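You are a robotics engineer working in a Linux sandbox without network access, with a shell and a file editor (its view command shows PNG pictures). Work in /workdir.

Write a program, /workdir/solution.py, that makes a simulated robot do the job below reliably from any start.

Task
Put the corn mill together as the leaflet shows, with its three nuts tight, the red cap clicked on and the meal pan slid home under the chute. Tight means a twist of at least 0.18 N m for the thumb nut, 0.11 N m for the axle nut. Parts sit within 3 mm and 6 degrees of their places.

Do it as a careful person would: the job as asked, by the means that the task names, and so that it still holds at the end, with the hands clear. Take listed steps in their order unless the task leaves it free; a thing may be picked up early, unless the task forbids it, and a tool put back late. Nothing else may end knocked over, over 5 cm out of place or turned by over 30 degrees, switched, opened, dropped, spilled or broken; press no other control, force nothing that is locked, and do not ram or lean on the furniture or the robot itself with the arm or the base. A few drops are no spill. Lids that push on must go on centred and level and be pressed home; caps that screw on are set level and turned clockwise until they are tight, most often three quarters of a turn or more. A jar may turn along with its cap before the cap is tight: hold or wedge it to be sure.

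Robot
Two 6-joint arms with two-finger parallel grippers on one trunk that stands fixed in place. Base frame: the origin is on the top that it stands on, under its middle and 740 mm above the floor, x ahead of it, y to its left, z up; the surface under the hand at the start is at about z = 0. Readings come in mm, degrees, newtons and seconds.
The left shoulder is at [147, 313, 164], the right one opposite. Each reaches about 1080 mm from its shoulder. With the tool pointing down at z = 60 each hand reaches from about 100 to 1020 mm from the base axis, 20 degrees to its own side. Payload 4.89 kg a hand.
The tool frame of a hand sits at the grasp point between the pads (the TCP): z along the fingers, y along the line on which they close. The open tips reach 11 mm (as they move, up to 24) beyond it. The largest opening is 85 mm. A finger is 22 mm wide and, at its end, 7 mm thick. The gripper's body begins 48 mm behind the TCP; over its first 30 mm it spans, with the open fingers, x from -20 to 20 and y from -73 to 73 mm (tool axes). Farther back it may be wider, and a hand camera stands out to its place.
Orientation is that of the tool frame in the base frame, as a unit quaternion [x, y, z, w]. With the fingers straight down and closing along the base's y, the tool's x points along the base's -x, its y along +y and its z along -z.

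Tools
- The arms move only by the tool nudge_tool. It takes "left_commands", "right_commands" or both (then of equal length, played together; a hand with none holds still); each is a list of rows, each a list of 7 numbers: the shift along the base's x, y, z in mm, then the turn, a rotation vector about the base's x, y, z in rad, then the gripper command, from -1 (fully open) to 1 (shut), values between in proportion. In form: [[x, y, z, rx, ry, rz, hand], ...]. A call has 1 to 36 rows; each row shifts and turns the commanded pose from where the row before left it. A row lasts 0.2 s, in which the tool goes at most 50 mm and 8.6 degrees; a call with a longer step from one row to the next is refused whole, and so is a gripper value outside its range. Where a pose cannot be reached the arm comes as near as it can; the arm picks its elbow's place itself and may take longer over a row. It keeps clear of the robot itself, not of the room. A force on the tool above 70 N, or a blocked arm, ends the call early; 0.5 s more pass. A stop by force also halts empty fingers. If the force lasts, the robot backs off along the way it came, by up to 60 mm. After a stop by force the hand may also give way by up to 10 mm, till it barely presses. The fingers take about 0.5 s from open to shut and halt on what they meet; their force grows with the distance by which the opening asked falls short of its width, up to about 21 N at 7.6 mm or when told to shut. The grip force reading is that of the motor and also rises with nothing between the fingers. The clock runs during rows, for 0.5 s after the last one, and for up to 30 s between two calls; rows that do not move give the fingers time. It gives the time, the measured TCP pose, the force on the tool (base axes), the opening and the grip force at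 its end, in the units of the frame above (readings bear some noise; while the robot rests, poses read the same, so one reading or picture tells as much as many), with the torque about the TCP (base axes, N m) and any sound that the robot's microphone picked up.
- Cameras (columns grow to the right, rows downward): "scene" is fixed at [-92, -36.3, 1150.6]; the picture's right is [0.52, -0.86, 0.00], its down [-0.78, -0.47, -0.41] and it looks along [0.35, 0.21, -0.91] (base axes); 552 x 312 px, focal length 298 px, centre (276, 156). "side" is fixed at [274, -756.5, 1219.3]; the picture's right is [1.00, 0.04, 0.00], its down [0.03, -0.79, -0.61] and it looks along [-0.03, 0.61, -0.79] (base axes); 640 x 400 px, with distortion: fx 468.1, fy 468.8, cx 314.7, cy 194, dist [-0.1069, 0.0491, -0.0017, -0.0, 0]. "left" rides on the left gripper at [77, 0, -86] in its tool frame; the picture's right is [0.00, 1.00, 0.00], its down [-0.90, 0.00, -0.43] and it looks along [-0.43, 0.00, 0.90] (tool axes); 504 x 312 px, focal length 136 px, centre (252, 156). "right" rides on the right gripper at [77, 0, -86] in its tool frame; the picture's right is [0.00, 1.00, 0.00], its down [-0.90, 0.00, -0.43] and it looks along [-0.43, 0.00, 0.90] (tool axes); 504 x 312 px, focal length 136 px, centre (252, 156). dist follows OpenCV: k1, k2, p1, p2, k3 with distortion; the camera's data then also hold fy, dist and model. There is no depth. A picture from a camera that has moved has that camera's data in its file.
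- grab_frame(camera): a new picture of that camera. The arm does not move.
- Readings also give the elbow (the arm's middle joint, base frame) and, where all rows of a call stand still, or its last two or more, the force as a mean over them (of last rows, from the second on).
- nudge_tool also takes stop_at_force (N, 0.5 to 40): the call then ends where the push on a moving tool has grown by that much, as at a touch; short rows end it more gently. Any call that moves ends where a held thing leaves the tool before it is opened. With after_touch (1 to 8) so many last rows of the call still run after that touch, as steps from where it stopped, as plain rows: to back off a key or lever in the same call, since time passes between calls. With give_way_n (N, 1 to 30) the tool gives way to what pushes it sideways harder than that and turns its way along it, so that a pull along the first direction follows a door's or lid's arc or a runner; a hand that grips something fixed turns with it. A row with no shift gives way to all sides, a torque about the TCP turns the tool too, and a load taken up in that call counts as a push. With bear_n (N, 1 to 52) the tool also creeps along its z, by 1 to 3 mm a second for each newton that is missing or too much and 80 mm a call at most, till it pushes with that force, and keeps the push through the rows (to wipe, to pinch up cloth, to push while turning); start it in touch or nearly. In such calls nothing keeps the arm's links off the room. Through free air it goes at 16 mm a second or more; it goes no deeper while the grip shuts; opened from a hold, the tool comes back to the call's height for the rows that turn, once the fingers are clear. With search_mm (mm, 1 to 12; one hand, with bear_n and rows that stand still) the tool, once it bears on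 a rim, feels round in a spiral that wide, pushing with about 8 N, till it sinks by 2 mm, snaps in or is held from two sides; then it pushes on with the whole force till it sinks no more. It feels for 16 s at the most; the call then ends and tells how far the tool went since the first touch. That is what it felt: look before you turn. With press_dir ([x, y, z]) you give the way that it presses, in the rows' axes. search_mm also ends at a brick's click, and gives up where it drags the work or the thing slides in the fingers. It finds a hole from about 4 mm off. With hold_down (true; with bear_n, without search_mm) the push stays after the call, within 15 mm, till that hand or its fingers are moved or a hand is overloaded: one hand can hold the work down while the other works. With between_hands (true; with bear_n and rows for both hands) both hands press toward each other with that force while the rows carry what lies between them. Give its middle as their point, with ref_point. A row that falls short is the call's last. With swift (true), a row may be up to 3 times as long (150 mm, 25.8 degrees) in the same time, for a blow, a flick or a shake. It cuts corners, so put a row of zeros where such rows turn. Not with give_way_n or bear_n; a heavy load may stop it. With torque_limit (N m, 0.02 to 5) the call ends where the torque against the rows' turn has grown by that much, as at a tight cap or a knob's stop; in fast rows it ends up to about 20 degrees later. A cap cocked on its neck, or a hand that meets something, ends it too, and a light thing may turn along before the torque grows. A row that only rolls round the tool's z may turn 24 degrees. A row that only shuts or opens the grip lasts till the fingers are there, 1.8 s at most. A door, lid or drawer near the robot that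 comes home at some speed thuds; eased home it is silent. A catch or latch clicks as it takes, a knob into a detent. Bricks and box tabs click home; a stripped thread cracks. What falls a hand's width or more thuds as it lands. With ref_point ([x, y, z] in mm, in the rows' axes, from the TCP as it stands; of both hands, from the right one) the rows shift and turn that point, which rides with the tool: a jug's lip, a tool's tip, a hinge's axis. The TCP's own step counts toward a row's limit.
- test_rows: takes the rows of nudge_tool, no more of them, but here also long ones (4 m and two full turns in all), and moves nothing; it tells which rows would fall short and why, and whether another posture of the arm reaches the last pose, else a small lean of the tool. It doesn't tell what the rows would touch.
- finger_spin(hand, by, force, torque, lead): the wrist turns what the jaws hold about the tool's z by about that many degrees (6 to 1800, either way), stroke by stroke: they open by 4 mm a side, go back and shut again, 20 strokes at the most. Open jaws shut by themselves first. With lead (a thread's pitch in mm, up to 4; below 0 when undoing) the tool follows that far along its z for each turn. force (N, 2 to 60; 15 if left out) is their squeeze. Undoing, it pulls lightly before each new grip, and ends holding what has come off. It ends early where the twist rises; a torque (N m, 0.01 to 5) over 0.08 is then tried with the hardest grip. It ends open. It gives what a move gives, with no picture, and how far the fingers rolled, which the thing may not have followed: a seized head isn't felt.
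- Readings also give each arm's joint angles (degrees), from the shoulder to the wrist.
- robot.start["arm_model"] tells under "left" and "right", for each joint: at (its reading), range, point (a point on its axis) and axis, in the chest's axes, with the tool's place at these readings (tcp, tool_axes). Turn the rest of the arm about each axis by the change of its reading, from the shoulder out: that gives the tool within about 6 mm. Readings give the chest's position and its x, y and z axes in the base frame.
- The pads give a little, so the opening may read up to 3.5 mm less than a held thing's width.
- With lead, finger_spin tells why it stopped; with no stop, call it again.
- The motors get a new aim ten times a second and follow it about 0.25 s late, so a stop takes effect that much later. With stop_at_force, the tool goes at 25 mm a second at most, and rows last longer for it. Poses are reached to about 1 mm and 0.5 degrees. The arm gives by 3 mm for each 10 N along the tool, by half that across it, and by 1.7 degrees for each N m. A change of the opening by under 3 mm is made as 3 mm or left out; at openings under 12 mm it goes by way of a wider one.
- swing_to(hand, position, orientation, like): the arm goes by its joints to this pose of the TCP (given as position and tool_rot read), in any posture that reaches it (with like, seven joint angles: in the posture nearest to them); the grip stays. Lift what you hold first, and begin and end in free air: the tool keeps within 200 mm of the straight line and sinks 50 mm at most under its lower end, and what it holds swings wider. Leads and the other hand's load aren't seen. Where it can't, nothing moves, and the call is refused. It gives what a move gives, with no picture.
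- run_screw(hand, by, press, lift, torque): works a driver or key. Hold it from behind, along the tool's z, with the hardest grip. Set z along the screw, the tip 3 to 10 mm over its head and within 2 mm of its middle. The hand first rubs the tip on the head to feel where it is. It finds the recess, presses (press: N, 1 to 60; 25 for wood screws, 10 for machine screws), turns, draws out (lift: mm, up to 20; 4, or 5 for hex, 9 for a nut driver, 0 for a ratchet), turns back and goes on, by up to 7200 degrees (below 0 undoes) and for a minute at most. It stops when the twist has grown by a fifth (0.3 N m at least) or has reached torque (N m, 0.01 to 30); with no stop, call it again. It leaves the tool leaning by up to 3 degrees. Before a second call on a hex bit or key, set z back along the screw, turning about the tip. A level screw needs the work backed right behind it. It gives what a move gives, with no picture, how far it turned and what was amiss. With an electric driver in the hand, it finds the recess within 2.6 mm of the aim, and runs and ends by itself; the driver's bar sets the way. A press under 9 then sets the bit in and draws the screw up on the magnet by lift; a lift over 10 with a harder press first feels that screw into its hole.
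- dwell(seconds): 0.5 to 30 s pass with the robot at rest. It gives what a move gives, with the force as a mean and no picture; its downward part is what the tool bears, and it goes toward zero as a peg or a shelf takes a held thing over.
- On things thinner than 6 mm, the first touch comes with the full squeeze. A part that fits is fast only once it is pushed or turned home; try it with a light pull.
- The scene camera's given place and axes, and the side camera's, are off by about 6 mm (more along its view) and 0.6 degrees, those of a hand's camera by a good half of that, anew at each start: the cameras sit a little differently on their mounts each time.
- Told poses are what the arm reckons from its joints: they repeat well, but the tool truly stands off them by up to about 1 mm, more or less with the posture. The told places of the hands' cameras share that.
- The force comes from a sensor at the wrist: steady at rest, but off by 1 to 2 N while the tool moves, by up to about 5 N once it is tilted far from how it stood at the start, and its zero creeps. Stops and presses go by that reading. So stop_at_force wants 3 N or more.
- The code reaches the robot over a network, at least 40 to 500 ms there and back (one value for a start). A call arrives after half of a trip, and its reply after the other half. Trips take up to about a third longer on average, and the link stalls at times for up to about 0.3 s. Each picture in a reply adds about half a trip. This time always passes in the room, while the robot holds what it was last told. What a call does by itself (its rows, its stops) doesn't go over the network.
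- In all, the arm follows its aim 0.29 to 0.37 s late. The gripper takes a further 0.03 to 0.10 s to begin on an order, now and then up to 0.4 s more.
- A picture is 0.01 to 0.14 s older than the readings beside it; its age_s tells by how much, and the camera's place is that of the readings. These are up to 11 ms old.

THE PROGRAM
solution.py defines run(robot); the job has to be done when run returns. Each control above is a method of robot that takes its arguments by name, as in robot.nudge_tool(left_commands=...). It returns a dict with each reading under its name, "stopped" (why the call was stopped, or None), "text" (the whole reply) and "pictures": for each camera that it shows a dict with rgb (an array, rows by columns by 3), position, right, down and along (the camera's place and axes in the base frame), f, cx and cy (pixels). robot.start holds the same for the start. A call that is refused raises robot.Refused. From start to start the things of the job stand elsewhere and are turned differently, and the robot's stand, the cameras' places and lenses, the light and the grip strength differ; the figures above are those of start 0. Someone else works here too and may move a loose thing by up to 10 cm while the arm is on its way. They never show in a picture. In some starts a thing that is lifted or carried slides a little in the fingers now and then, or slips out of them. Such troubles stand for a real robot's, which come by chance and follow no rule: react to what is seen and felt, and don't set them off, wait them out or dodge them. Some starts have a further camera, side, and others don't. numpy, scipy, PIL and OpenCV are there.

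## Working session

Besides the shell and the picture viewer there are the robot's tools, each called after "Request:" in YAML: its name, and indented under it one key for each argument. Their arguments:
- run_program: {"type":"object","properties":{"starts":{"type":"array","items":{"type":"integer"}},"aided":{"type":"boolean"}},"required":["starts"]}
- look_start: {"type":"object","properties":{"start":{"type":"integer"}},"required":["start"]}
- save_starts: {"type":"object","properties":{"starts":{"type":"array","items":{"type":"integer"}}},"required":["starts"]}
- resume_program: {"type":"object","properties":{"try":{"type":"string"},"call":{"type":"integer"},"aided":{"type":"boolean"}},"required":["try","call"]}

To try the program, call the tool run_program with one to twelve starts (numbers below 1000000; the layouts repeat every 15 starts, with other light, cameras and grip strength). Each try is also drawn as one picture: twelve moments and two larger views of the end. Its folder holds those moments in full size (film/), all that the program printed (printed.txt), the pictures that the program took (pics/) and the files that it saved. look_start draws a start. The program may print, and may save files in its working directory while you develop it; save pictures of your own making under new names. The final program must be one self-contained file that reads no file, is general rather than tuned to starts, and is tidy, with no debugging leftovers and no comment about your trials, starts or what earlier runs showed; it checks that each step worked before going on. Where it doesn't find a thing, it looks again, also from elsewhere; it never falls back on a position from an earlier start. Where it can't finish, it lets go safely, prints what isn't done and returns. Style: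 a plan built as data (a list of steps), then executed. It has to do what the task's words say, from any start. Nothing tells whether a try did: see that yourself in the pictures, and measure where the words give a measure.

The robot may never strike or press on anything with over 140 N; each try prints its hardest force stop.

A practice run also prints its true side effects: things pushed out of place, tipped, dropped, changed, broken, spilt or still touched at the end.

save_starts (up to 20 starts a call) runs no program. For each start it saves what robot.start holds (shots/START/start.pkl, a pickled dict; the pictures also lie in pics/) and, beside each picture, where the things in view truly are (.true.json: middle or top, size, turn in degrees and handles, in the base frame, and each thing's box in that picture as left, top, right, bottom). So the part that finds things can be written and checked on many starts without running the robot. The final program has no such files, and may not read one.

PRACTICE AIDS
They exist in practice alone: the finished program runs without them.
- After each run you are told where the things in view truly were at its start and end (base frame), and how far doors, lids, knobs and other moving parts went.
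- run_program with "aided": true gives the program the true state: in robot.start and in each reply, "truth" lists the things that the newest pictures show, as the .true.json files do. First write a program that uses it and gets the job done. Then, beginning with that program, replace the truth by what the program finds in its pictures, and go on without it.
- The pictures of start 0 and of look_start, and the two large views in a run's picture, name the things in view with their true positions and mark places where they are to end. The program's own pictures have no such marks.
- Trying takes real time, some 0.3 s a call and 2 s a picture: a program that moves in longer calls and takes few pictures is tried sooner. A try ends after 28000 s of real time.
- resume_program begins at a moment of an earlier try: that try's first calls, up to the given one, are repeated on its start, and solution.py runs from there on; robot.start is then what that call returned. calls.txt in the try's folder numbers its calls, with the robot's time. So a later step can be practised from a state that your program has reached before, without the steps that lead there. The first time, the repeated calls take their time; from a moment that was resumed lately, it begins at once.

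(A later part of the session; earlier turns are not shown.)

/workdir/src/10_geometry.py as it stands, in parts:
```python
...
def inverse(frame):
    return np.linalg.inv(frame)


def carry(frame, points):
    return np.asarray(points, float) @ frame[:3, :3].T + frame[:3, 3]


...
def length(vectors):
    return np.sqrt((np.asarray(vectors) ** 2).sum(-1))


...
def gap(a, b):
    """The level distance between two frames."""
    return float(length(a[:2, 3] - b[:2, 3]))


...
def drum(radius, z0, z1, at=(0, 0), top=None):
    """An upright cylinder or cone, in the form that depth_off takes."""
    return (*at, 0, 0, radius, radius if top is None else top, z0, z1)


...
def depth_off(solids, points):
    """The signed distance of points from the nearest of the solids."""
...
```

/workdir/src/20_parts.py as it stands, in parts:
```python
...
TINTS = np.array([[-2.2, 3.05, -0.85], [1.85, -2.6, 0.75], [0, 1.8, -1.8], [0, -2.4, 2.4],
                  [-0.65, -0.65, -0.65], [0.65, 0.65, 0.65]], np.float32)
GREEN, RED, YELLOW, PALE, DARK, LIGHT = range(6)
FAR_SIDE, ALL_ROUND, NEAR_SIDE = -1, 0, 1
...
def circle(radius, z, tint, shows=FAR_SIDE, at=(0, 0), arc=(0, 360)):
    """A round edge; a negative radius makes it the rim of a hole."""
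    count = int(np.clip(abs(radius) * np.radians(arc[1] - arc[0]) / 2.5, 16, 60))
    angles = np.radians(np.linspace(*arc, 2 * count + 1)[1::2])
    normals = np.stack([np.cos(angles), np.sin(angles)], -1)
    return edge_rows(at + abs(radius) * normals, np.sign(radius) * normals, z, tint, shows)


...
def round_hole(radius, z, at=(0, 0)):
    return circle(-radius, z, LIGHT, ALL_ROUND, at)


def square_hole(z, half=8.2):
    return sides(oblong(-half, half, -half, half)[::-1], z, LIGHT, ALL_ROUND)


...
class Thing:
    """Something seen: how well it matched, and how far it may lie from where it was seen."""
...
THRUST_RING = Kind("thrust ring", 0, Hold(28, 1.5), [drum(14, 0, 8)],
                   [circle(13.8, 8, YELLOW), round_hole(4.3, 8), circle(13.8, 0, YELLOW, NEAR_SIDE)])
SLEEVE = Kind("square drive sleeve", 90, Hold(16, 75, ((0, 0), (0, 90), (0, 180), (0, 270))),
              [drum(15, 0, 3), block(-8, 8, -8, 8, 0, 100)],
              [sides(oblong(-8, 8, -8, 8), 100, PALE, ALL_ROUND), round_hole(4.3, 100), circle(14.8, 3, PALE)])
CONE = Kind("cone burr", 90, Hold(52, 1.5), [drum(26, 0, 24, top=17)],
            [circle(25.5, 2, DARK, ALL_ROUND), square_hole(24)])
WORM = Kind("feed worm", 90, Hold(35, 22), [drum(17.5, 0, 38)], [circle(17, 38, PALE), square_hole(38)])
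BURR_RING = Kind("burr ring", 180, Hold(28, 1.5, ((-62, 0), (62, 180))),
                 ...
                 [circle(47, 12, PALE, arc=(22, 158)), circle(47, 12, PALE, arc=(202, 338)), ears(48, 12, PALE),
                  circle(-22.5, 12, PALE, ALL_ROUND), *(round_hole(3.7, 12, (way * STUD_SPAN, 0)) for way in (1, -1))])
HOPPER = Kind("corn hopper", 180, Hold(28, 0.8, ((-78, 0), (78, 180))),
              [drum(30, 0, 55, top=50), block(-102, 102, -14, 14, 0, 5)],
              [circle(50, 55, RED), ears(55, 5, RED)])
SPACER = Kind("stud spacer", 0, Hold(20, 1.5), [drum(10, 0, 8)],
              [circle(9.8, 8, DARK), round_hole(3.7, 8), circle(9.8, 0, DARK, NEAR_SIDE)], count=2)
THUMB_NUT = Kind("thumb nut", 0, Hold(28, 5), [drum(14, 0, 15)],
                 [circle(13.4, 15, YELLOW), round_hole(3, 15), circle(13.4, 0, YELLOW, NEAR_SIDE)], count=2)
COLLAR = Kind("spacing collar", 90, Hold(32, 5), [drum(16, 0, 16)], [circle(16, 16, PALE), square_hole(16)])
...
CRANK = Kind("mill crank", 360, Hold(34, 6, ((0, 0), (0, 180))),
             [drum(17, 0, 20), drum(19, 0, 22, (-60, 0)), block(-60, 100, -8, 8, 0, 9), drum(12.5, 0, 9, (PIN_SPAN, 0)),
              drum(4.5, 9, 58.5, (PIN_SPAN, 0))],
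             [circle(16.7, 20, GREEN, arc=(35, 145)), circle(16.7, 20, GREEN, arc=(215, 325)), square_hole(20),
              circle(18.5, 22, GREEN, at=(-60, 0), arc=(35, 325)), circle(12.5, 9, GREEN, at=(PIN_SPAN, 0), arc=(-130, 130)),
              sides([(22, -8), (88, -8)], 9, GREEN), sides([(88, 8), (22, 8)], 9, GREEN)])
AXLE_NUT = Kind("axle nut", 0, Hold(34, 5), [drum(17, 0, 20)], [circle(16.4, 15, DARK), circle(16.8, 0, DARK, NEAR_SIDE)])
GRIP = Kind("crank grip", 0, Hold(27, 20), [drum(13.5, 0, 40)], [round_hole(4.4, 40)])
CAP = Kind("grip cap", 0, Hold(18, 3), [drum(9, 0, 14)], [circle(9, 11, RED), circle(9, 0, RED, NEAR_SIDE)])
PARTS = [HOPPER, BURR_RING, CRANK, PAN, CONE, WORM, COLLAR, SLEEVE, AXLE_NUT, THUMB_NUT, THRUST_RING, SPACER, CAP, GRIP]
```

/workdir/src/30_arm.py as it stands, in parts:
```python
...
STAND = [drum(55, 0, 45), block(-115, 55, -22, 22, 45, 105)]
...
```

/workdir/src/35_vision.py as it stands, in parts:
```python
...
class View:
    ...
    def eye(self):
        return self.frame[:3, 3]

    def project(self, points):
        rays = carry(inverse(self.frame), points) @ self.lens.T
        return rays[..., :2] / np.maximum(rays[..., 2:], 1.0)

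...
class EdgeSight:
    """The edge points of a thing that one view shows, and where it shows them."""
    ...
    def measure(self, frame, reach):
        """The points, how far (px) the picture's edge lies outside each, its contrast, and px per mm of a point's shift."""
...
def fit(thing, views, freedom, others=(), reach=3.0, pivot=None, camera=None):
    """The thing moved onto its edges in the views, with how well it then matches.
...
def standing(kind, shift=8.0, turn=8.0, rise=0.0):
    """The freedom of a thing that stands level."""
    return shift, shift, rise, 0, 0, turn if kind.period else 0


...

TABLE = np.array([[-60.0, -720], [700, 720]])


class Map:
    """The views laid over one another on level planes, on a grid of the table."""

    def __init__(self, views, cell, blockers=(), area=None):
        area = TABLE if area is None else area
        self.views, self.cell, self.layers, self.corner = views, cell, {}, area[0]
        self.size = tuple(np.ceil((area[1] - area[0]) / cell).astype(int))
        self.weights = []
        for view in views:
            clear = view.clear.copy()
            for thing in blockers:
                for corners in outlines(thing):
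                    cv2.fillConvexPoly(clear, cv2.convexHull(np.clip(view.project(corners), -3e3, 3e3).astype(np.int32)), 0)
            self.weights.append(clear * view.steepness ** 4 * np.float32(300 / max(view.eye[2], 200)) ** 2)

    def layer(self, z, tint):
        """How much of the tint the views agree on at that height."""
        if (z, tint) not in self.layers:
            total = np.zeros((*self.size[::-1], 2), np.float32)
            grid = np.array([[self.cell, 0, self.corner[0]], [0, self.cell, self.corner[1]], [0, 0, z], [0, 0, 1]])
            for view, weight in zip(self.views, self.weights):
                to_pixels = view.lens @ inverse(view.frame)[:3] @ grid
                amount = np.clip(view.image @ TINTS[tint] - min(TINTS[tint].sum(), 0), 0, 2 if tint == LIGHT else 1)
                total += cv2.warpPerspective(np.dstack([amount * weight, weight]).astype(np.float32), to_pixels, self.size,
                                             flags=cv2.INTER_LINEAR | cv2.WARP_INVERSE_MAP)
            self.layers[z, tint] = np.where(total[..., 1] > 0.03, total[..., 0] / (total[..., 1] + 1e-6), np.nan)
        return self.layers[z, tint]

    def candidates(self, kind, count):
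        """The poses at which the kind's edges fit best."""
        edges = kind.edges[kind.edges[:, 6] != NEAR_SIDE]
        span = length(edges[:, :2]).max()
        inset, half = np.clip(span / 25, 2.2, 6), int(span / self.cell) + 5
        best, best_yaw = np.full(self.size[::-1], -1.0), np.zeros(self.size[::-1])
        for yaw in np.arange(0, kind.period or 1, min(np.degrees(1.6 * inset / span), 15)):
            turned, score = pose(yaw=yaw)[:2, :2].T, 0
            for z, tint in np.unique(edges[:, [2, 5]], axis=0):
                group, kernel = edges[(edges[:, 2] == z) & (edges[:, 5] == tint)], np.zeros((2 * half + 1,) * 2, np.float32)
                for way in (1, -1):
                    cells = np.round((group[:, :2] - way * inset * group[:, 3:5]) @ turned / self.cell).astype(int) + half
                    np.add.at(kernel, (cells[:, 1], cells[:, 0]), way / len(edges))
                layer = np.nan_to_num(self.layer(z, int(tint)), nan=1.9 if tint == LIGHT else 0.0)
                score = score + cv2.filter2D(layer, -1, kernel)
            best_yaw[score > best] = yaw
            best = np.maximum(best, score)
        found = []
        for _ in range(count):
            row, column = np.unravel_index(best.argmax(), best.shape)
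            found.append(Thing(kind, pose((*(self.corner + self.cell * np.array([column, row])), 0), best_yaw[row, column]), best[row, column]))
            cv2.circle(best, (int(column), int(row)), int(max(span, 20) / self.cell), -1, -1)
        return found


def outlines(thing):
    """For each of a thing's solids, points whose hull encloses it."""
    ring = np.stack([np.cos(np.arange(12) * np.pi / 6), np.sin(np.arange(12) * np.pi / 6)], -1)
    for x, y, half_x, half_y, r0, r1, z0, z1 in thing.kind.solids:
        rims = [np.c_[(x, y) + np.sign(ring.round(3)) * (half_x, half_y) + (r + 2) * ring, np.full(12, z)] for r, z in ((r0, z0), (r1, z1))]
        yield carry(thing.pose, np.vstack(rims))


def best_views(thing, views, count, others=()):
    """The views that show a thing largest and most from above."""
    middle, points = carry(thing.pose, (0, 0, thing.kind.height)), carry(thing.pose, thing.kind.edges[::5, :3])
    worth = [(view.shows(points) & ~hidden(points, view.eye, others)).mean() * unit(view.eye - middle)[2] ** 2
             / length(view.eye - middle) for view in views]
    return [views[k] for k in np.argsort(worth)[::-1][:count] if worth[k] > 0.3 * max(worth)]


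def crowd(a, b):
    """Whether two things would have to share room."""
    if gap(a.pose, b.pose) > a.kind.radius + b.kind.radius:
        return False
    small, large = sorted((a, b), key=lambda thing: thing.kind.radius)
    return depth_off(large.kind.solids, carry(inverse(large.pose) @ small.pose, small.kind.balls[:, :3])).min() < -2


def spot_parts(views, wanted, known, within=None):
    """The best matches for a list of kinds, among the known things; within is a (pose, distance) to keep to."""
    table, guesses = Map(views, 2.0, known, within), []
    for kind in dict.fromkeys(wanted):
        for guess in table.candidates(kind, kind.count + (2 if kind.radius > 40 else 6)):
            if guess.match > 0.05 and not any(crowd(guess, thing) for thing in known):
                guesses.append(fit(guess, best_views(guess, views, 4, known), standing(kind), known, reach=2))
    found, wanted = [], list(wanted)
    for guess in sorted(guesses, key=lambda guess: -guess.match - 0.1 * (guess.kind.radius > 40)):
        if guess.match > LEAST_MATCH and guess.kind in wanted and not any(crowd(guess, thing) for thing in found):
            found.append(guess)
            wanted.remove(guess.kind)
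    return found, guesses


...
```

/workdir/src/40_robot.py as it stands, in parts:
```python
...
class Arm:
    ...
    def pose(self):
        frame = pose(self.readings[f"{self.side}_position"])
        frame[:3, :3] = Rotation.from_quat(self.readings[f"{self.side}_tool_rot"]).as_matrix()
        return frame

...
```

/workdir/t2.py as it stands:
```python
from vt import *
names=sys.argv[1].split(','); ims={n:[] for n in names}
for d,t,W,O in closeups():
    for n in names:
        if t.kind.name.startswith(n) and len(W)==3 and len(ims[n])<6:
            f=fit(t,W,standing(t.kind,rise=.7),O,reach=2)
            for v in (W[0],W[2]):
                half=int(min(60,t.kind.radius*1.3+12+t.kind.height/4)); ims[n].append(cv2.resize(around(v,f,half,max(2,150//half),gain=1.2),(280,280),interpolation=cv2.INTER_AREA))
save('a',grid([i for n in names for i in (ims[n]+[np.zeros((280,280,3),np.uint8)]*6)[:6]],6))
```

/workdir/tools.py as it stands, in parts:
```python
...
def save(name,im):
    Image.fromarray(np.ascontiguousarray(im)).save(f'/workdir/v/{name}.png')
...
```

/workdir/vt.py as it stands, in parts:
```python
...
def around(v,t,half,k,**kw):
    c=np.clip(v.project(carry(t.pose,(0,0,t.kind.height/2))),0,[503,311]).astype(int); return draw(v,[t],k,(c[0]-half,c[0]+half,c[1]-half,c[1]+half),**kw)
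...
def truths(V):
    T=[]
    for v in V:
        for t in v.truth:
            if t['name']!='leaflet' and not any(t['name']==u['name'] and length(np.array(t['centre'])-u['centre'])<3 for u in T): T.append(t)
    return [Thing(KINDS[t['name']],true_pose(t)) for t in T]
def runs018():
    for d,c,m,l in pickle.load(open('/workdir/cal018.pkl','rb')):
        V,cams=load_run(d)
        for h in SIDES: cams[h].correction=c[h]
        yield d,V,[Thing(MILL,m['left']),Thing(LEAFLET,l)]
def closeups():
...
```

View /workdir/v/a.png

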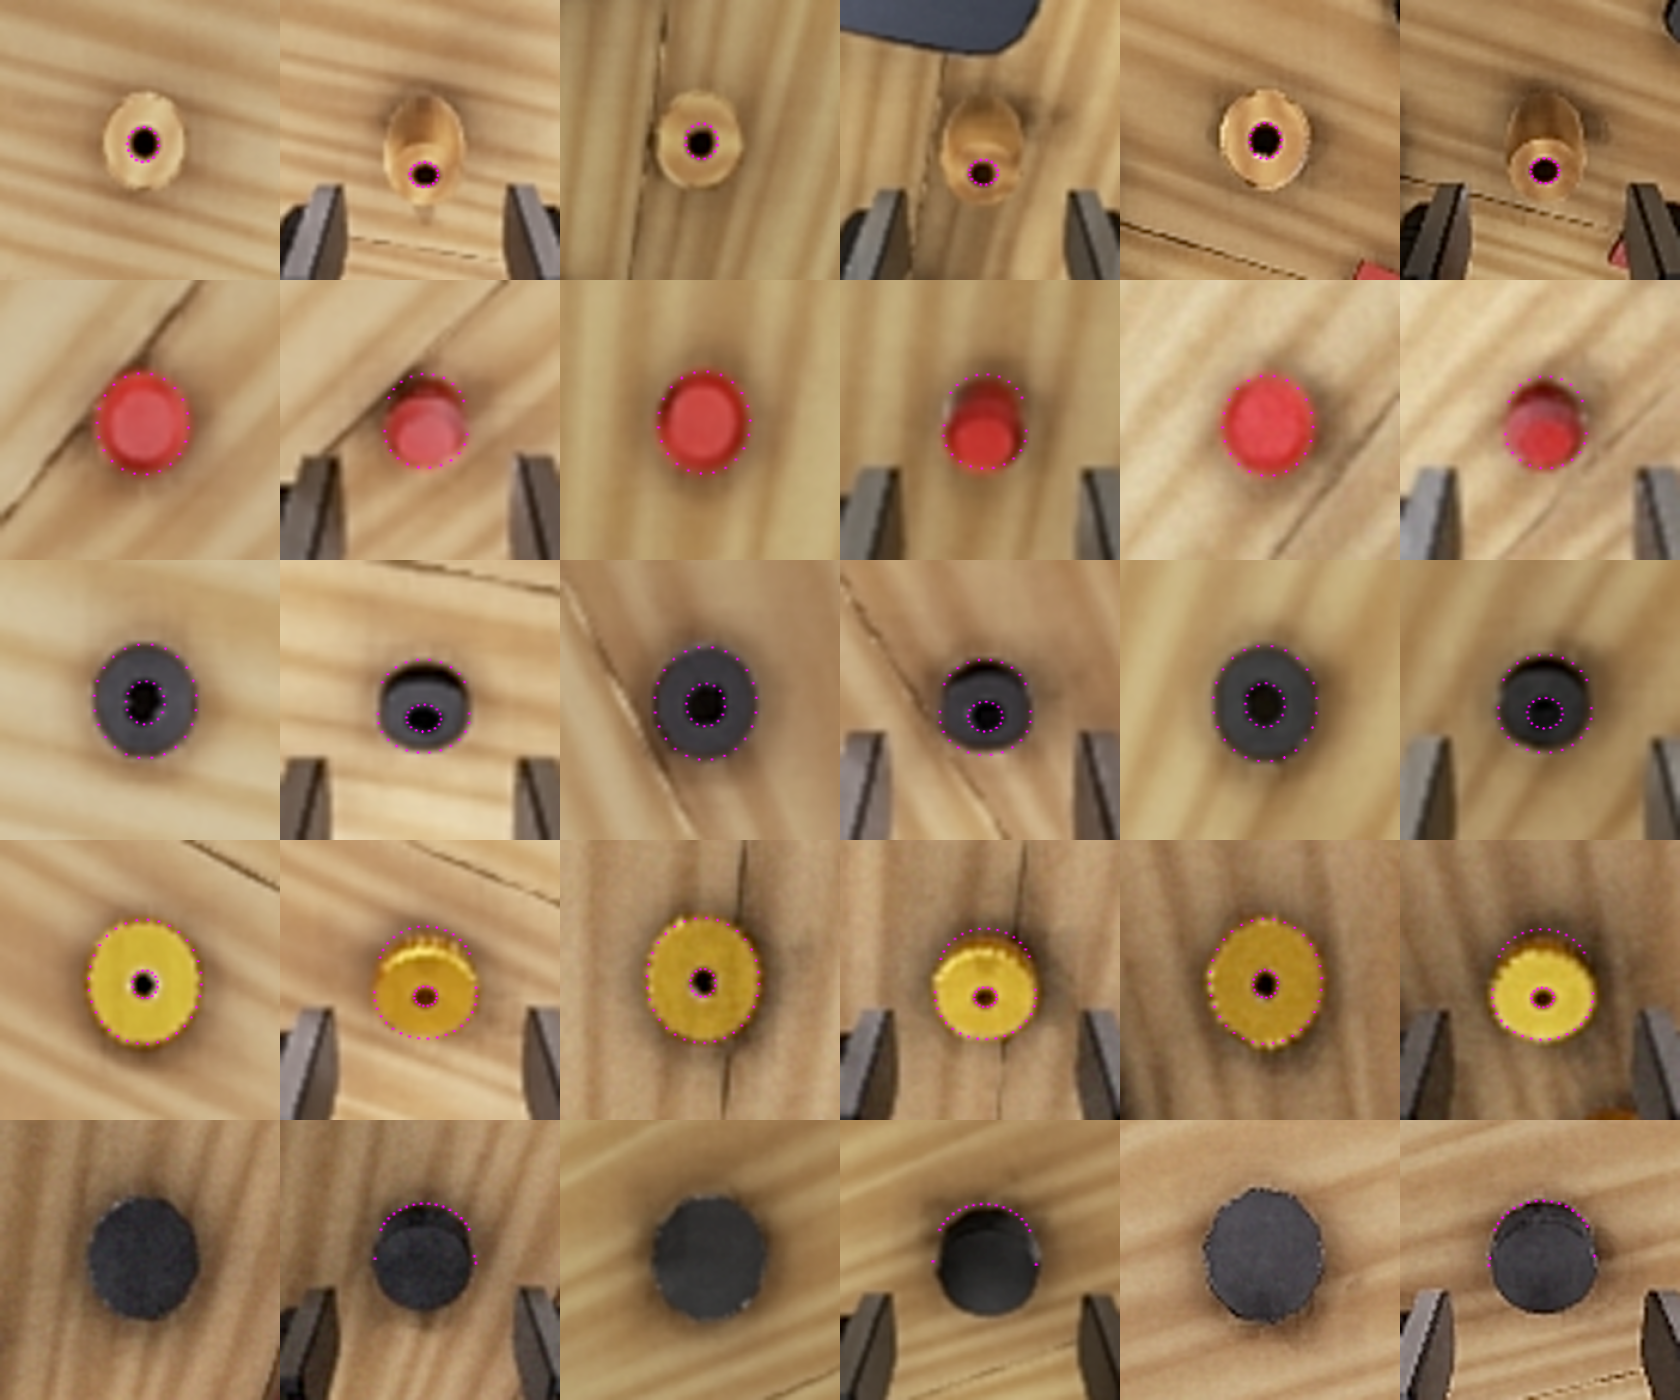

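```bash
cd /workdir; python t2.py "thrust,square,cone,feed,spacing,meal"
```

```text
(no output)
```

View /workdir/v/a.png

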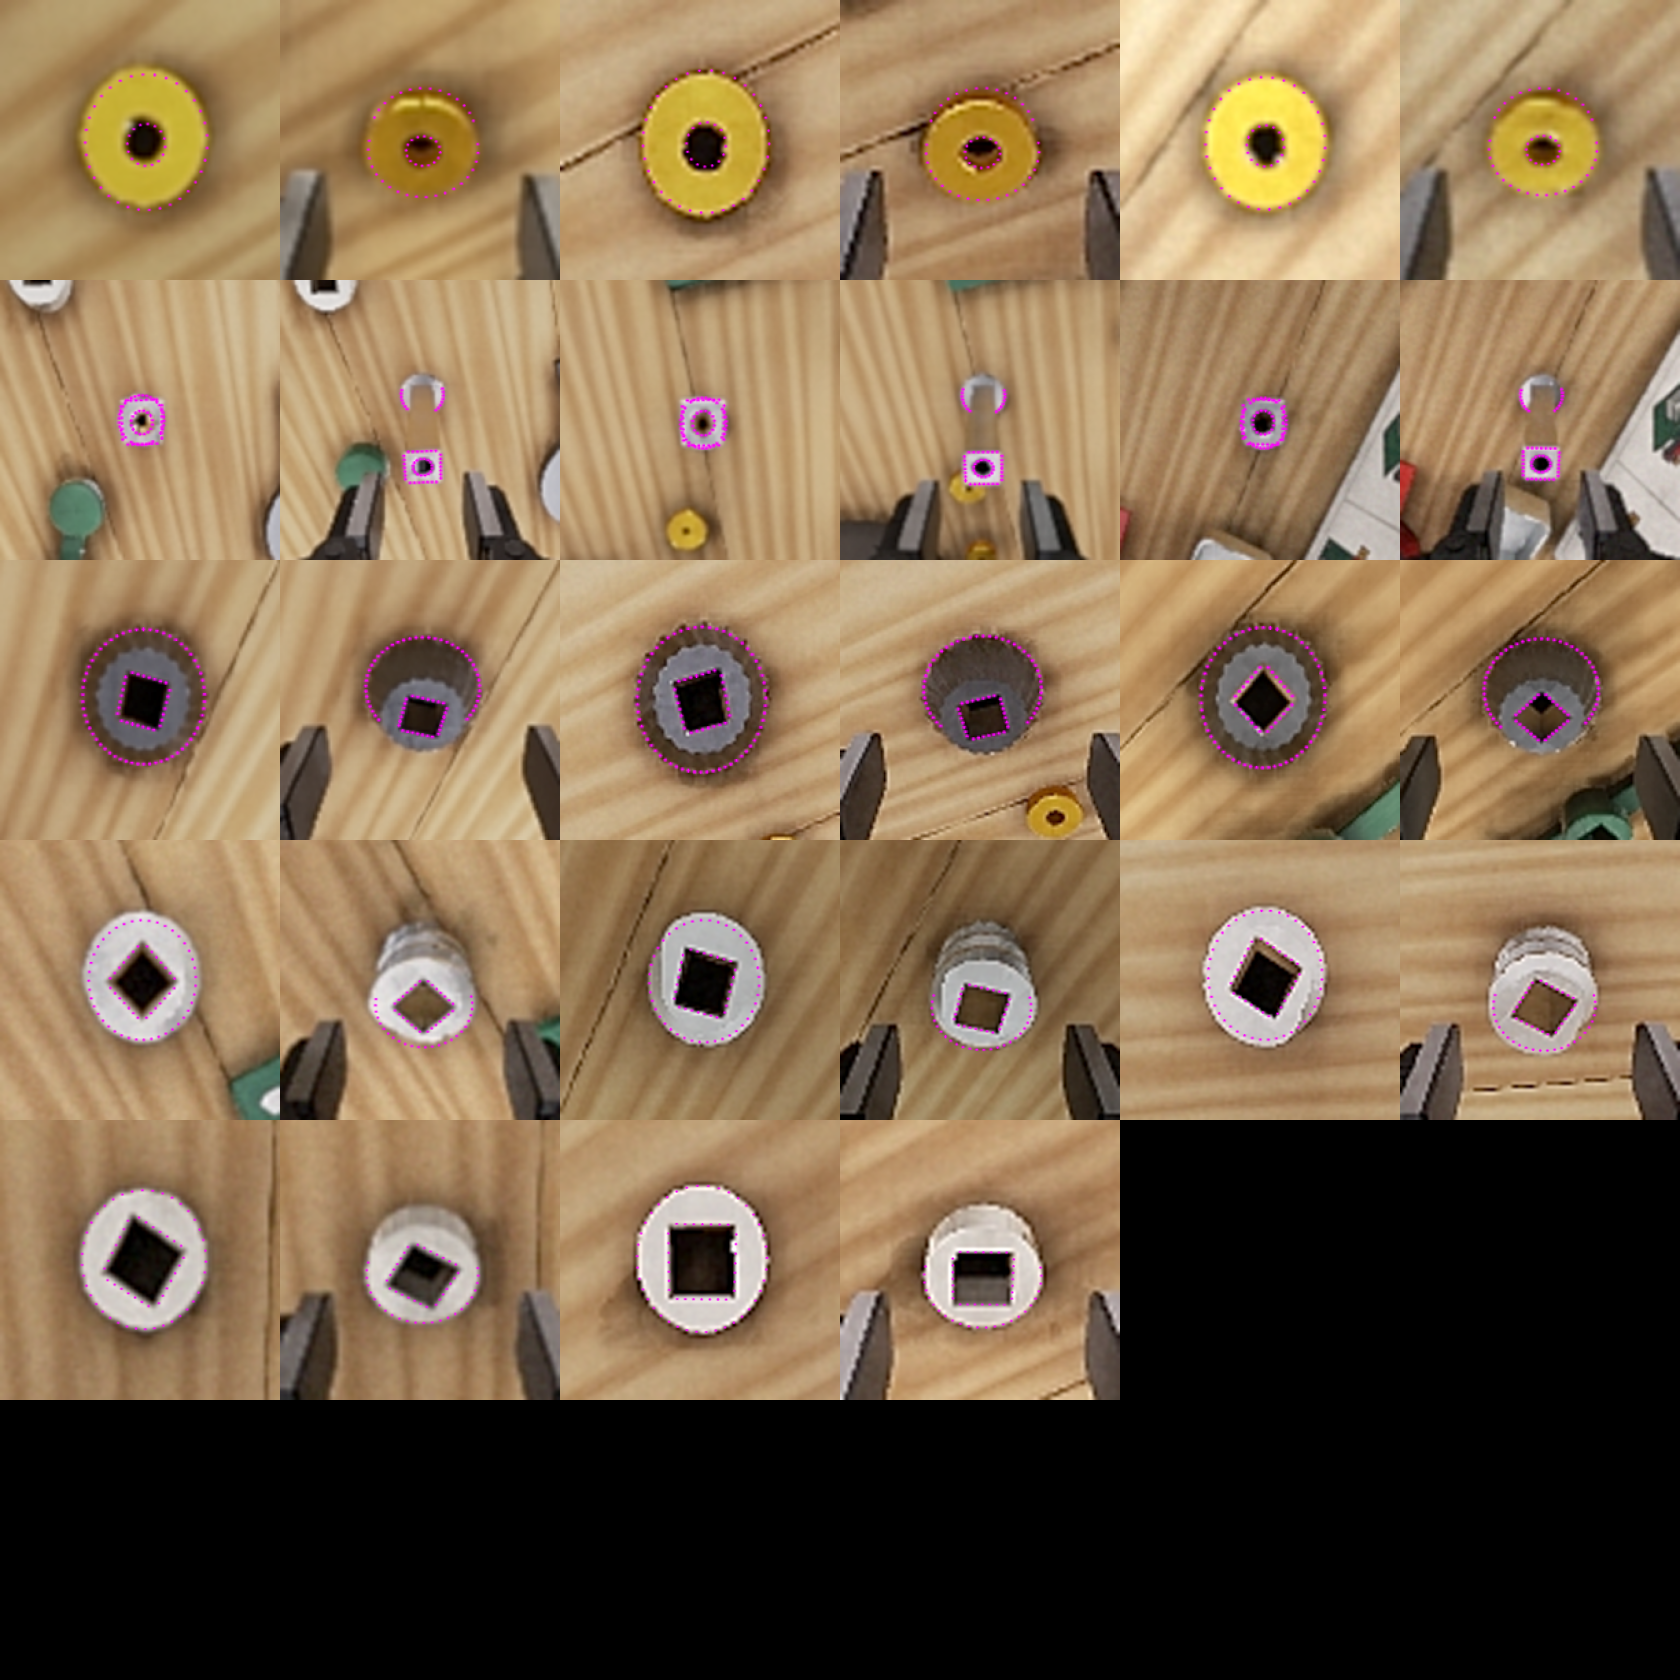

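```bash
cd /workdir; python - <<'E'
s=open('src/20_parts.py').read()
s=s.replace("circle(13.4, 0, YELLOW, NEAR_SIDE)","circle(13.4, 5, YELLOW, NEAR_SIDE)")
s=s.replace("[circle(16.4, 15, DARK), circle(16.8, 0, DARK, NEAR_SIDE)]","[circle(16.4, 19.5, DARK), circle(16.8, 1, DARK, NEAR_SIDE)]")
s=s.replace("[circle(17, 38, PALE), square_hole(38)]","[circle(17.5, 37.5, PALE), square_hole(38)]")
open('src/20_parts.py','w').write(s)
E
cat > t2.py <<'E'
from vt import *
import collections
R=collections.defaultdict(list); Z=collections.defaultdict(list)
for d,t,W,O in closeups():
    if len(W)<2: continue
    f=fit(t,W,standing(t.kind,rise=.5),O,reach=2)
    if len(W)==3:
        g=fit(f,W,standing(t.kind,rise=5),O,reach=2); tool=W[2].tool
        singles=[(inverse(tool)@fit(f,[v],standing(t.kind),O,reach=2).pose-inverse(tool)@g.pose)[:2,3] for v in W]
        Z[d[-2:],W[0].side[0]].append([g.pose[2,3],*np.ravel(singles),*(g.pose-t.pose)[:2,3]])
    for v in W:
        s=EdgeSight(v,f,O)
        if not len(s.edges): continue
        p,off,c,gain=s.measure(f.pose,1.5); n=s.edges[:,3:5]@f.pose[:3,:2].T
        for e,o,cc,gg,nn in zip(s.edges,off,c,gain,n):
            R[t.kind.name,e[2],int(e[5]),int(e[6]),round(float(length(e[:2])),1) if t.kind.period==0 or (t.kind.period==90 and e[5]!=LIGHT and e[6]==-1) else int(np.sign(e[:2]@e[3:5]))].append((o,cc,gg@nn,gg[2]))
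for k in sorted(R):
    a=np.array(R[k]); x=np.zeros(2)
    for i in range(5):
        r=a[:,0]-a[:,2:]@x; w=a[:,1]/(1+(r/.4)**2); A=a[:,2:]*w[:,None]; x=np.linalg.solve(A.T@a[:,2:]+np.eye(2)*.5,A.T@a[:,0])
    print(k[0][:10],*k[1:],'n',len(a),'con %.2f'%a[:,1].mean(),'dr %.2f dz %.2f'%tuple(x),'mad %.2f'%np.median(abs(r)))
for k in Z:
    a=np.array(Z[k]); print(k,len(a),'mean',a.mean(0).round(1),'sd',a.std(0).round(1))
E
python t2.py
```

```text
axle nut 1.0 4 1 16.8 n 198 con 0.78 dr -0.48 dz 0.19 mad 0.52
axle nut 19.5 4 -1 16.4 n 462 con 0.70 dr -0.36 dz -0.35 mad 0.64
burr ring 12.0 3 -1 1 n 1833 con 0.95 dr 0.01 dz 0.04 mad 0.21
burr ring 12.0 3 0 -1 n 950 con 0.99 dr -0.50 dz 0.23 mad 0.19
burr ring 12.0 5 0 -1 n 217 con 0.97 dr 0.02 dz -0.10 mad 0.25
burr ring 12.0 5 0 1 n 223 con 0.98 dr 0.04 dz 0.15 mad 0.15
cone burr 2.0 4 0 1 n 619 con 0.69 dr -0.03 dz -0.40 mad 0.60
cone burr 24.0 5 0 -1 n 364 con 0.95 dr 0.09 dz 0.40 mad 0.21
corn hoppe 5.0 1 -1 1 n 795 con 0.92 dr 0.06 dz 0.08 mad 0.19
corn hoppe 55.0 1 -1 1 n 683 con 0.89 dr -0.28 dz 0.33 mad 0.22
crank grip 40.0 5 0 4.4 n 176 con 0.99 dr 0.36 dz 0.62 mad 0.22
feed worm 37.5 3 -1 17.5 n 484 con 0.82 dr 0.70 dz -0.88 mad 0.67
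feed worm 38.0 5 0 -1 n 448 con 1.00 dr 0.11 dz 0.23 mad 0.14
grip cap 0.0 1 1 9.0 n 66 con 0.56 dr -0.61 dz 0.61 mad 0.38
grip cap 11.0 1 -1 9.0 n 198 con 0.99 dr -0.08 dz -0.11 mad 0.22
meal pan 32.0 3 0 1 n 456 con 0.97 dr 0.07 dz 0.33 mad 0.22
mill crank 9.0 0 -1 -1 n 43 con 0.79 dr 0.40 dz -0.09 mad 0.24
mill crank 9.0 0 -1 1 n 976 con 0.86 dr -0.12 dz 0.48 mad 0.19
mill crank 20.0 0 -1 1 n 490 con 0.95 dr 0.04 dz -0.10 mad 0.22
mill crank 20.0 5 0 -1 n 588 con 1.00 dr 0.45 dz 1.28 mad 0.35
mill crank 22.0 0 -1 -1 n 107 con 0.95 dr -0.13 dz -1.20 mad 0.17
mill crank 22.0 0 -1 1 n 497 con 0.93 dr 0.12 dz -1.58 mad 0.22
spacing co 16.0 3 -1 16.0 n 272 con 1.00 dr 0.13 dz -0.04 mad 0.14
spacing co 16.0 5 0 -1 n 280 con 1.00 dr 0.41 dz 0.42 mad 0.20
square dri 3.0 3 -1 14.8 n 446 con 0.90 dr 0.33 dz 0.50 mad 0.34
square dri 100.0 3 0 1 n 588 con 0.95 dr 0.08 dz 0.29 mad 0.31
square dri 100.0 5 0 -1 n 336 con 0.98 dr 0.03 dz 0.24 mad 0.30
stud space 0.0 4 1 9.8 n 259 con 0.98 dr -0.02 dz 0.86 mad 0.17
stud space 8.0 4 -1 9.8 n 508 con 0.92 dr 0.21 dz -0.50 mad 0.17
stud space 8.0 5 0 3.7 n 512 con 0.92 dr 0.11 dz 0.28 mad 0.22
thrust rin 0.0 2 1 13.8 n 168 con 0.92 dr -0.48 dz 0.97 mad 0.34
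thrust rin 8.0 2 -1 13.8 n 419 con 0.97 dr 0.09 dz -0.40 mad 0.29
thrust rin 8.0 5 0 4.3 n 272 con 1.00 dr -0.06 dz 0.65 mad 0.32
thumb nut 5.0 2 1 13.4 n 321 con 0.80 dr -0.56 dz 1.19 mad 0.50
thumb nut 15.0 2 -1 13.4 n 800 con 0.98 dr 0.19 dz -0.85 mad 0.42
thumb nut 15.0 5 0 3.0 n 544 con 0.99 dr 0.10 dz 0.59 mad 0.24
('21', 'r') 8 mean [ 0.9  0.  -0.1 -0.1 -0.3 -0.2  0.1  0.4  0.4] sd [0.4 0.1 0.2 0.1 0.4 0.2 0.2 0.3 0.3]
('21', 'l') 2 mean [ 0.2 -0.1  0.  -0.2 -0.   0.2  0.1 -0.1  0. ] sd [0.5 0.  0.1 0.1 0.1 0.1 0.1 0.2 0.4]
('22', 'l') 1 mean [ 1.6 -0.2  0.1  0.   0.6 -0.4 -0.3 -0.8 -0.3] sd [0. 0. 0. 0. 0. 0. 0. 0. 0.]
('24', 'l') 8 mean [ 0.7  0.1 -0.1  0.   0.3 -0.3 -0.1  0.  -0.6] sd [0.5 0.2 0.2 0.2 0.3 0.3 0.1 0.4 0.2]
('26', 'r') 9 mean [ 0.7  0.1 -0.   0.1  0.2 -0.3  0.1 -1.1  0. ] sd [1.2 0.2 0.1 0.3 0.4 0.6 0.2 0.5 0.3]
('26', 'l') 2 mean [ 0.3 -0.  -0.1 -0.2 -0.2  0.   0.2  0.2 -0.3] sd [0.9 0.  0.1 0.  0.3 0.1 0.1 0.1 0.2]
('27', 'r') 1 mean [ 0.6 -0.1 -0.   0.1  0.4 -0.4 -0.4 -0.9 -0.3] sd [0. 0. 0. 0. 0. 0. 0. 0. 0.]
('27', 'l') 10 mean [ 0.8 -0.   0.   0.   0.  -0.2  0.1  0.1 -0.7] sd [1.3 0.2 0.1 0.2 0.4 0.3 0.3 0.3 0.3]
('30', 'l') 2 mean [ 0.2 -0.2  0.1 -0.  -0.4 -0.1 -0.1  0.2 -0.2] sd [1.4 0.2 0.  0.1 0.3 0.4 0.1 0.4 0.3]
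('30', 'r') 3 mean [ 0.5  0.   0.1  0.1  0.1 -0.4 -0.5 -0.5 -0. ] sd [0.3 0.1 0.2 0.1 0.1 0.2 0.5 0.1 0.2]
('31', 'r') 2 mean [ 0.5 -0.1 -0.1  0.1 -0.6 -0.1 -0.1 -0.4 -0.6] sd [0.4 0.1 0.  0.2 0.1 0.1 0.3 0.3 0.3]
('31', 'l') 8 mean [ 1.1 -0.   0.1 -0.  -0.  -0.3 -0.1  0.9 -0.4] sd [0.9 0.1 0.1 0.3 0.6 0.2 0.1 0.2 0.2]
('32', 'r') 1 mean [-0.3 -0.1 -0.   0.4 -0.6 -0.3  1.3 -0.4 -0.8] sd [0. 0. 0. 0. 0. 0. 0. 0. 0.]
('32', 'l') 5 mean [ 0.3  0.2  0.  -0.2 -0.1 -0.3 -0.1  0.4 -0.1] sd [1.2 0.3 0.1 0.1 0.3 0.3 0.3 0.2 0.5]
```

```bash
cd /workdir; python - <<'E'
s=open('src/20_parts.py').read()
for a,b in [("[circle(16.4, 19.5, DARK), circle(16.8, 1, DARK, NEAR_SIDE)]","[circle(16.1, 19.4, DARK), circle(16.4, 1, DARK, NEAR_SIDE)]"),
("circle(-22.5, 12, PALE, ALL_ROUND)","circle(-23, 12, PALE, ALL_ROUND)"),("half=8.2","half=8.0"),("circle(18.5, 22, GREEN","circle(18.5, 20.5, GREEN"),("drum(19, 0, 22, (-60, 0))","drum(19, 0, 21, (-60, 0))"),
("circle(17.5, 37.5, PALE)","circle(18.1, 36.8, PALE)"),("circle(50, 55, RED)","circle(49.7, 55, RED)"),("circle(9, 0, RED, NEAR_SIDE)","circle(8.5, 0.5, RED, NEAR_SIDE)"),
("circle(14.8, 3, PALE)","circle(15.1, 3, PALE)"),("[circle(9.8, 8, DARK), round_hole(3.7, 8), circle(9.8, 0, DARK, NEAR_SIDE)]","[circle(10, 7.5, DARK), round_hole(3.6, 8), circle(9.8, 0.7, DARK, NEAR_SIDE)]"),
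("[circle(13.8, 8, YELLOW), round_hole(4.3, 8), circle(13.8, 0, YELLOW, NEAR_SIDE)]","[circle(13.9, 7.5, YELLOW), round_hole(4.3, 8.3), circle(13.4, 0.7, YELLOW, NEAR_SIDE)]"),
("[circle(13.4, 15, YELLOW), round_hole(3, 15), circle(13.4, 5, YELLOW, NEAR_SIDE)]","[circle(13.6, 14.3, YELLOW), round_hole(2.9, 15.2), circle(12.9, 6, YELLOW, NEAR_SIDE)]"),
("round_hole(4.4, 40)","round_hole(4.1, 40)"),("[drum(9, 0, 14)]","[drum(9, 0, 11), drum(7, 11, 14)]"),("circle(25.5, 2, DARK, ALL_ROUND)","circle(25.5, 1.5, DARK, ALL_ROUND)")]:
    assert a in s,a
    s=s.replace(a,b)
open('src/20_parts.py','w').write(s)
s=open('src/35_vision.py').read()
a=s.index('class Map:'); b=s.index('def outlines')
s=s[:a]+'''class Map:
    """The views laid over one another on level planes, on a grid of the table."""

    def __init__(self, views, cell, blockers=(), area=TABLE):
        self.views, self.cell, self.layers, self.corner = views, cell, {}, area[0]
        self.size = tuple(np.ceil((area[1] - area[0]) / cell).astype(int))
        self.weights = []
        for view in views:
            clear = view.clear.copy()
            for corners in (corners for thing in blockers for corners in outlines(thing)):
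                cv2.fillConvexPoly(clear, cv2.convexHull(np.clip(view.project(corners), -3e3, 3e3).astype(np.int32)), 0)
            self.weights.append(clear * view.steepness ** 8 * np.float32(300 / max(view.eye[2], 200)) ** 2)
        columns, rows = np.meshgrid(*map(np.arange, self.size))
        ground = np.dstack([self.corner[0] + cell * columns, self.corner[1] + cell * rows, 5 + 0 * rows])
        self.free = depth_off(FEET, ground) > 12
        for thing in blockers:
            self.free &= depth_off(thing.kind.solids[:1], carry(inverse(thing.pose), ground)) > 6

    def layer(self, z, tint):
        """How much of the tint the views agree on at that height, and where it is seen at all."""
        if (z, tint) not in self.layers:
            total = np.zeros((*self.size[::-1], 2), np.float32)
            grid = np.array([[self.cell, 0, self.corner[0]], [0, self.cell, self.corner[1]], [0, 0, z], [0, 0, 1]])
            for view, weight in zip(self.views, self.weights):
                to_pixels = view.lens @ inverse(view.frame)[:3] @ grid
                amount = np.clip(view.image @ TINTS[tint] - min(TINTS[tint].sum(), 0), 0, 2 if tint >= DARK else 1)
                total += cv2.warpPerspective(np.dstack([amount * weight, weight]).astype(np.float32), to_pixels, self.size,
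                                             flags=cv2.INTER_LINEAR | cv2.WARP_INVERSE_MAP)
            seen = total[..., 1] > 0.01
            self.layers[z, tint] = np.where(seen, total[..., 0] / (total[..., 1] + 1e-9), 0), seen
        return self.layers[z, tint]

    def candidates(self, kind, count):
        """The poses at which the kind's edges fit best."""
        edges = kind.edges[kind.edges[:, 6] != NEAR_SIDE]
        span = length(edges[:, :2]).max()
        inset, half = np.clip(span / 25, 2.6, 6), int(span / self.cell) + 5
        best, best_yaw = np.full(self.size[::-1], -1.0), np.zeros(self.size[::-1])
        for yaw in np.arange(0, kind.period or 1, min(np.degrees(1.6 * inset / span), 15)):
            turned, scores = pose(yaw=yaw)[:2, :2].T, []
            for z, tint in np.unique(edges[:, [2, 5]], axis=0):
                group = edges[(edges[:, 2] == z) & (edges[:, 5] == tint)]
                amount, seen = self.layer(z, int(tint))
                score = 0
                for way, unseen in ((1, 0), (-1, 1)):
                    kernel = np.zeros((2 * half + 1,) * 2, np.float32)
                    cells = np.round((group[:, :2] - way * inset * group[:, 3:5]) @ turned / self.cell).astype(int) + half
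                    np.add.at(kernel, (cells[:, 1], cells[:, 0]), way / len(group))
                    score = score + cv2.filter2D(amount + np.float32(unseen * 0.3) * ~seen, -1, kernel, borderType=cv2.BORDER_REPLICATE)
                scores.append(np.clip(score, 0, 1) ** (len(group) / len(edges)) if span < 60 else score * len(group) / len(edges))
            score = np.prod(scores, 0) if span < 60 else np.sum(scores, 0)
            best_yaw[score > best] = yaw
            best = np.maximum(best, score)
        best[~self.free] = -1
        found = []
        for _ in range(count):
            row, column = np.unravel_index(best.argmax(), best.shape)
            at = self.corner + self.cell * np.array([column, row])
            found.append(Thing(kind, pose((*at, 0), best_yaw[row, column]), best[row, column]))
            cv2.circle(best, (int(column), int(row)), int(max(span, 20) / self.cell), -1, -1)
        return found


'''+s[b:]
s=s.replace('''TABLE = np.array([[-60.0, -720], [700, 720]])
''','''TABLE = np.array([[-60.0, -720], [700, 720]])
FEET = [drum(76, 0, 100, (60, 420)), drum(76, 0, 100, (60, -420)), *STAND]
''').replace("def spot_parts(views, wanted, known, within=None)","def spot_parts(views, wanted, known, area=TABLE)").replace("known, within), []","known, area), []")
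open('src/35_vision.py','w').write(s)
E
cat > t1.py <<'E'
from vt import *
import collections
A=collections.defaultdict(list)
for d,V,F in runs018():
    S=[v for v in V if v.tag in('cal','start')]; T=truths(S); t0=time.time()
    found,G=spot_parts(S,[k for k in PARTS for _ in range(k.count)],F)
    line_=[]
    for k in PARTS:
        for t in [t for t in T if t.kind is k]:
            f=[f for f in found if f.kind is k and gap(f.pose,t.pose)<6]
            g=max([f.match for f in G if f.kind is k and gap(f.pose,t.pose)<6],default=-1)
            riv=max([f.match for f in G if f.kind is not k and gap(f.pose,t.pose)<8],default=0)
            fa=max([f.match for f in G if f.kind is k and not any(crowd(f,t) for t in T)],default=0)
            A[k.name].append((g,g-riv,fa))
            if not f: line_.append(f"{k.name} MISS {g:.2f} riv {riv:.2f} fa {fa:.2f} {t.pose[:2,3]}")
    print(d,len(T),len(found),round(time.time()-t0,1),line_)
for k in A: a=np.array(A[k]); print(k[:10],'match',np.sort(a[:,0])[:3],'lead',np.sort(a[:,1])[:2],'fa',np.sort(a[:,2])[-3:])
E
python t1.py
```

```text
runs/018_start21 16 16 19.0 []
runs/018_start22 16 16 20.0 []
runs/018_start24 16 16 19.0 []
runs/018_start26 16 16 18.8 []
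runs/018_start27 16 16 20.0 []
runs/018_start30 16 16 19.3 ['crank grip MISS 0.47 riv 0.00 fa 0.77 [  78. -215.]']
runs/018_start31 16 16 19.3 []
runs/018_start32 16 16 19.3 []
corn hoppe match [0.72 0.72 0.74] lead [0.72 0.72] fa [0.19 0.19 0.2 ]
burr ring match [0.72 0.74 0.82] lead [0.51 0.51] fa [0.12 0.14 0.17]
mill crank match [0.62 0.66 0.67] lead [0.25 0.27] fa [0.   0.05 0.14]
meal pan match [0.42 0.49 0.51] lead [0.42 0.46] fa [0.31 0.32 0.33]
cone burr match [0.59 0.61 0.64] lead [0.25 0.28] fa [0.2  0.2  0.24]
feed worm match [0.56 0.6  0.63] lead [0.22 0.22] fa [0.16 0.19 0.27]
spacing co match [0.7  0.71 0.73] lead [0.43 0.44] fa [0.13 0.14 0.35]
square dri match [0.54 0.6  0.6 ] lead [0.53 0.54] fa [0.16 0.26 0.3 ]
axle nut match [0.38 0.51 0.55] lead [0.37 0.38] fa [0.25 0.26 0.3 ]
thumb nut match [0.53 0.61 0.61] lead [0.13 0.16] fa [0.17 0.25 0.25]
thrust rin match [0.5  0.61 0.64] lead [-0.04  0.06] fa [0.14 0.17 0.24]
stud space match [0.64 0.64 0.65] lead [0.64 0.64] fa [0.31 0.31 0.31]
grip cap match [0.42 0.47 0.51] lead [0.42 0.47] fa [0.37 0.4  0.42]
crank grip match [0.47 0.6  0.63] lead [0.46 0.47] fa [0.37 0.39 0.77]
```

```bash
cd /workdir; cat > t2.py <<'E'
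from vt import *
ims=[]
for d,V,F in runs018():
    if d[-2:] not in('30','24'): continue
    S=[v for v in V if v.tag in('cal','start')]; T=truths(S)
    found,G=spot_parts(S,[GRIP,CAP],F)
    for k in (GRIP,CAP):
        for g in sorted([g for g in G if g.kind is k and not any(crowd(g,t) and t.kind is not k for t in T)],key=lambda g:-g.match)[:2]:
            B=best_views(g,S,4,F); print(d,k.name,g.pose[:2,3],round(g.match,2),len(B),[v.eye.round() for v in B])
            ims+=([around(v,g,22,4) for v in B]+[np.zeros((176,176,3),np.uint8)]*4)[:4]
save('a',grid(ims,8))
E
python t2.py
```

```text
runs/018_start24 crank grip [ 229.09 -375.48] 0.69 4 [array([ 251., -349.,  298.]), array([ 230., -579.,  297.]), array([ 389., -313.,  516.]), array([ 171., -149.,  298.])]
runs/018_start24 crank grip [   1.87 -276.52] 0.19 3 [array([ 171., -149.,  298.]), array([309.,   5., 299.]), array([307.,   8., 306.])]
runs/018_start24 grip cap [ 163.49 -396.71] 0.42 4 [array([ 251., -349.,  298.]), array([ 230., -579.,  297.]), array([ 171., -149.,  298.]), array([232., -68., 306.])]
runs/018_start24 grip cap [ 400.79 -277.27] 0.29 4 [array([ 431., -419.,  298.]), array([ 402., -129.,  298.]), array([ 251., -349.,  298.]), array([ 389., -313.,  516.])]
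runs/018_start30 crank grip [-29.74 441.69] 0.77 1 [array([232., 582., 306.])]
runs/018_start30 crank grip [  76.53 -216.54] 0.47 1 [array([ 170., -153.,  298.])]
runs/018_start30 grip cap [269.17   1.91] 0.59 4 [array([260.,  53., 300.]), array([254.,  50., 308.]), array([335., 125., 307.]), array([334., 130., 300.])]
runs/018_start30 grip cap [ 582.32 -119.31] 0.4 4 [array([ 400., -132.,  299.]), array([392.,  80., 429.]), array([400., 132., 307.]), array([ 430., -422.,  299.])]
```

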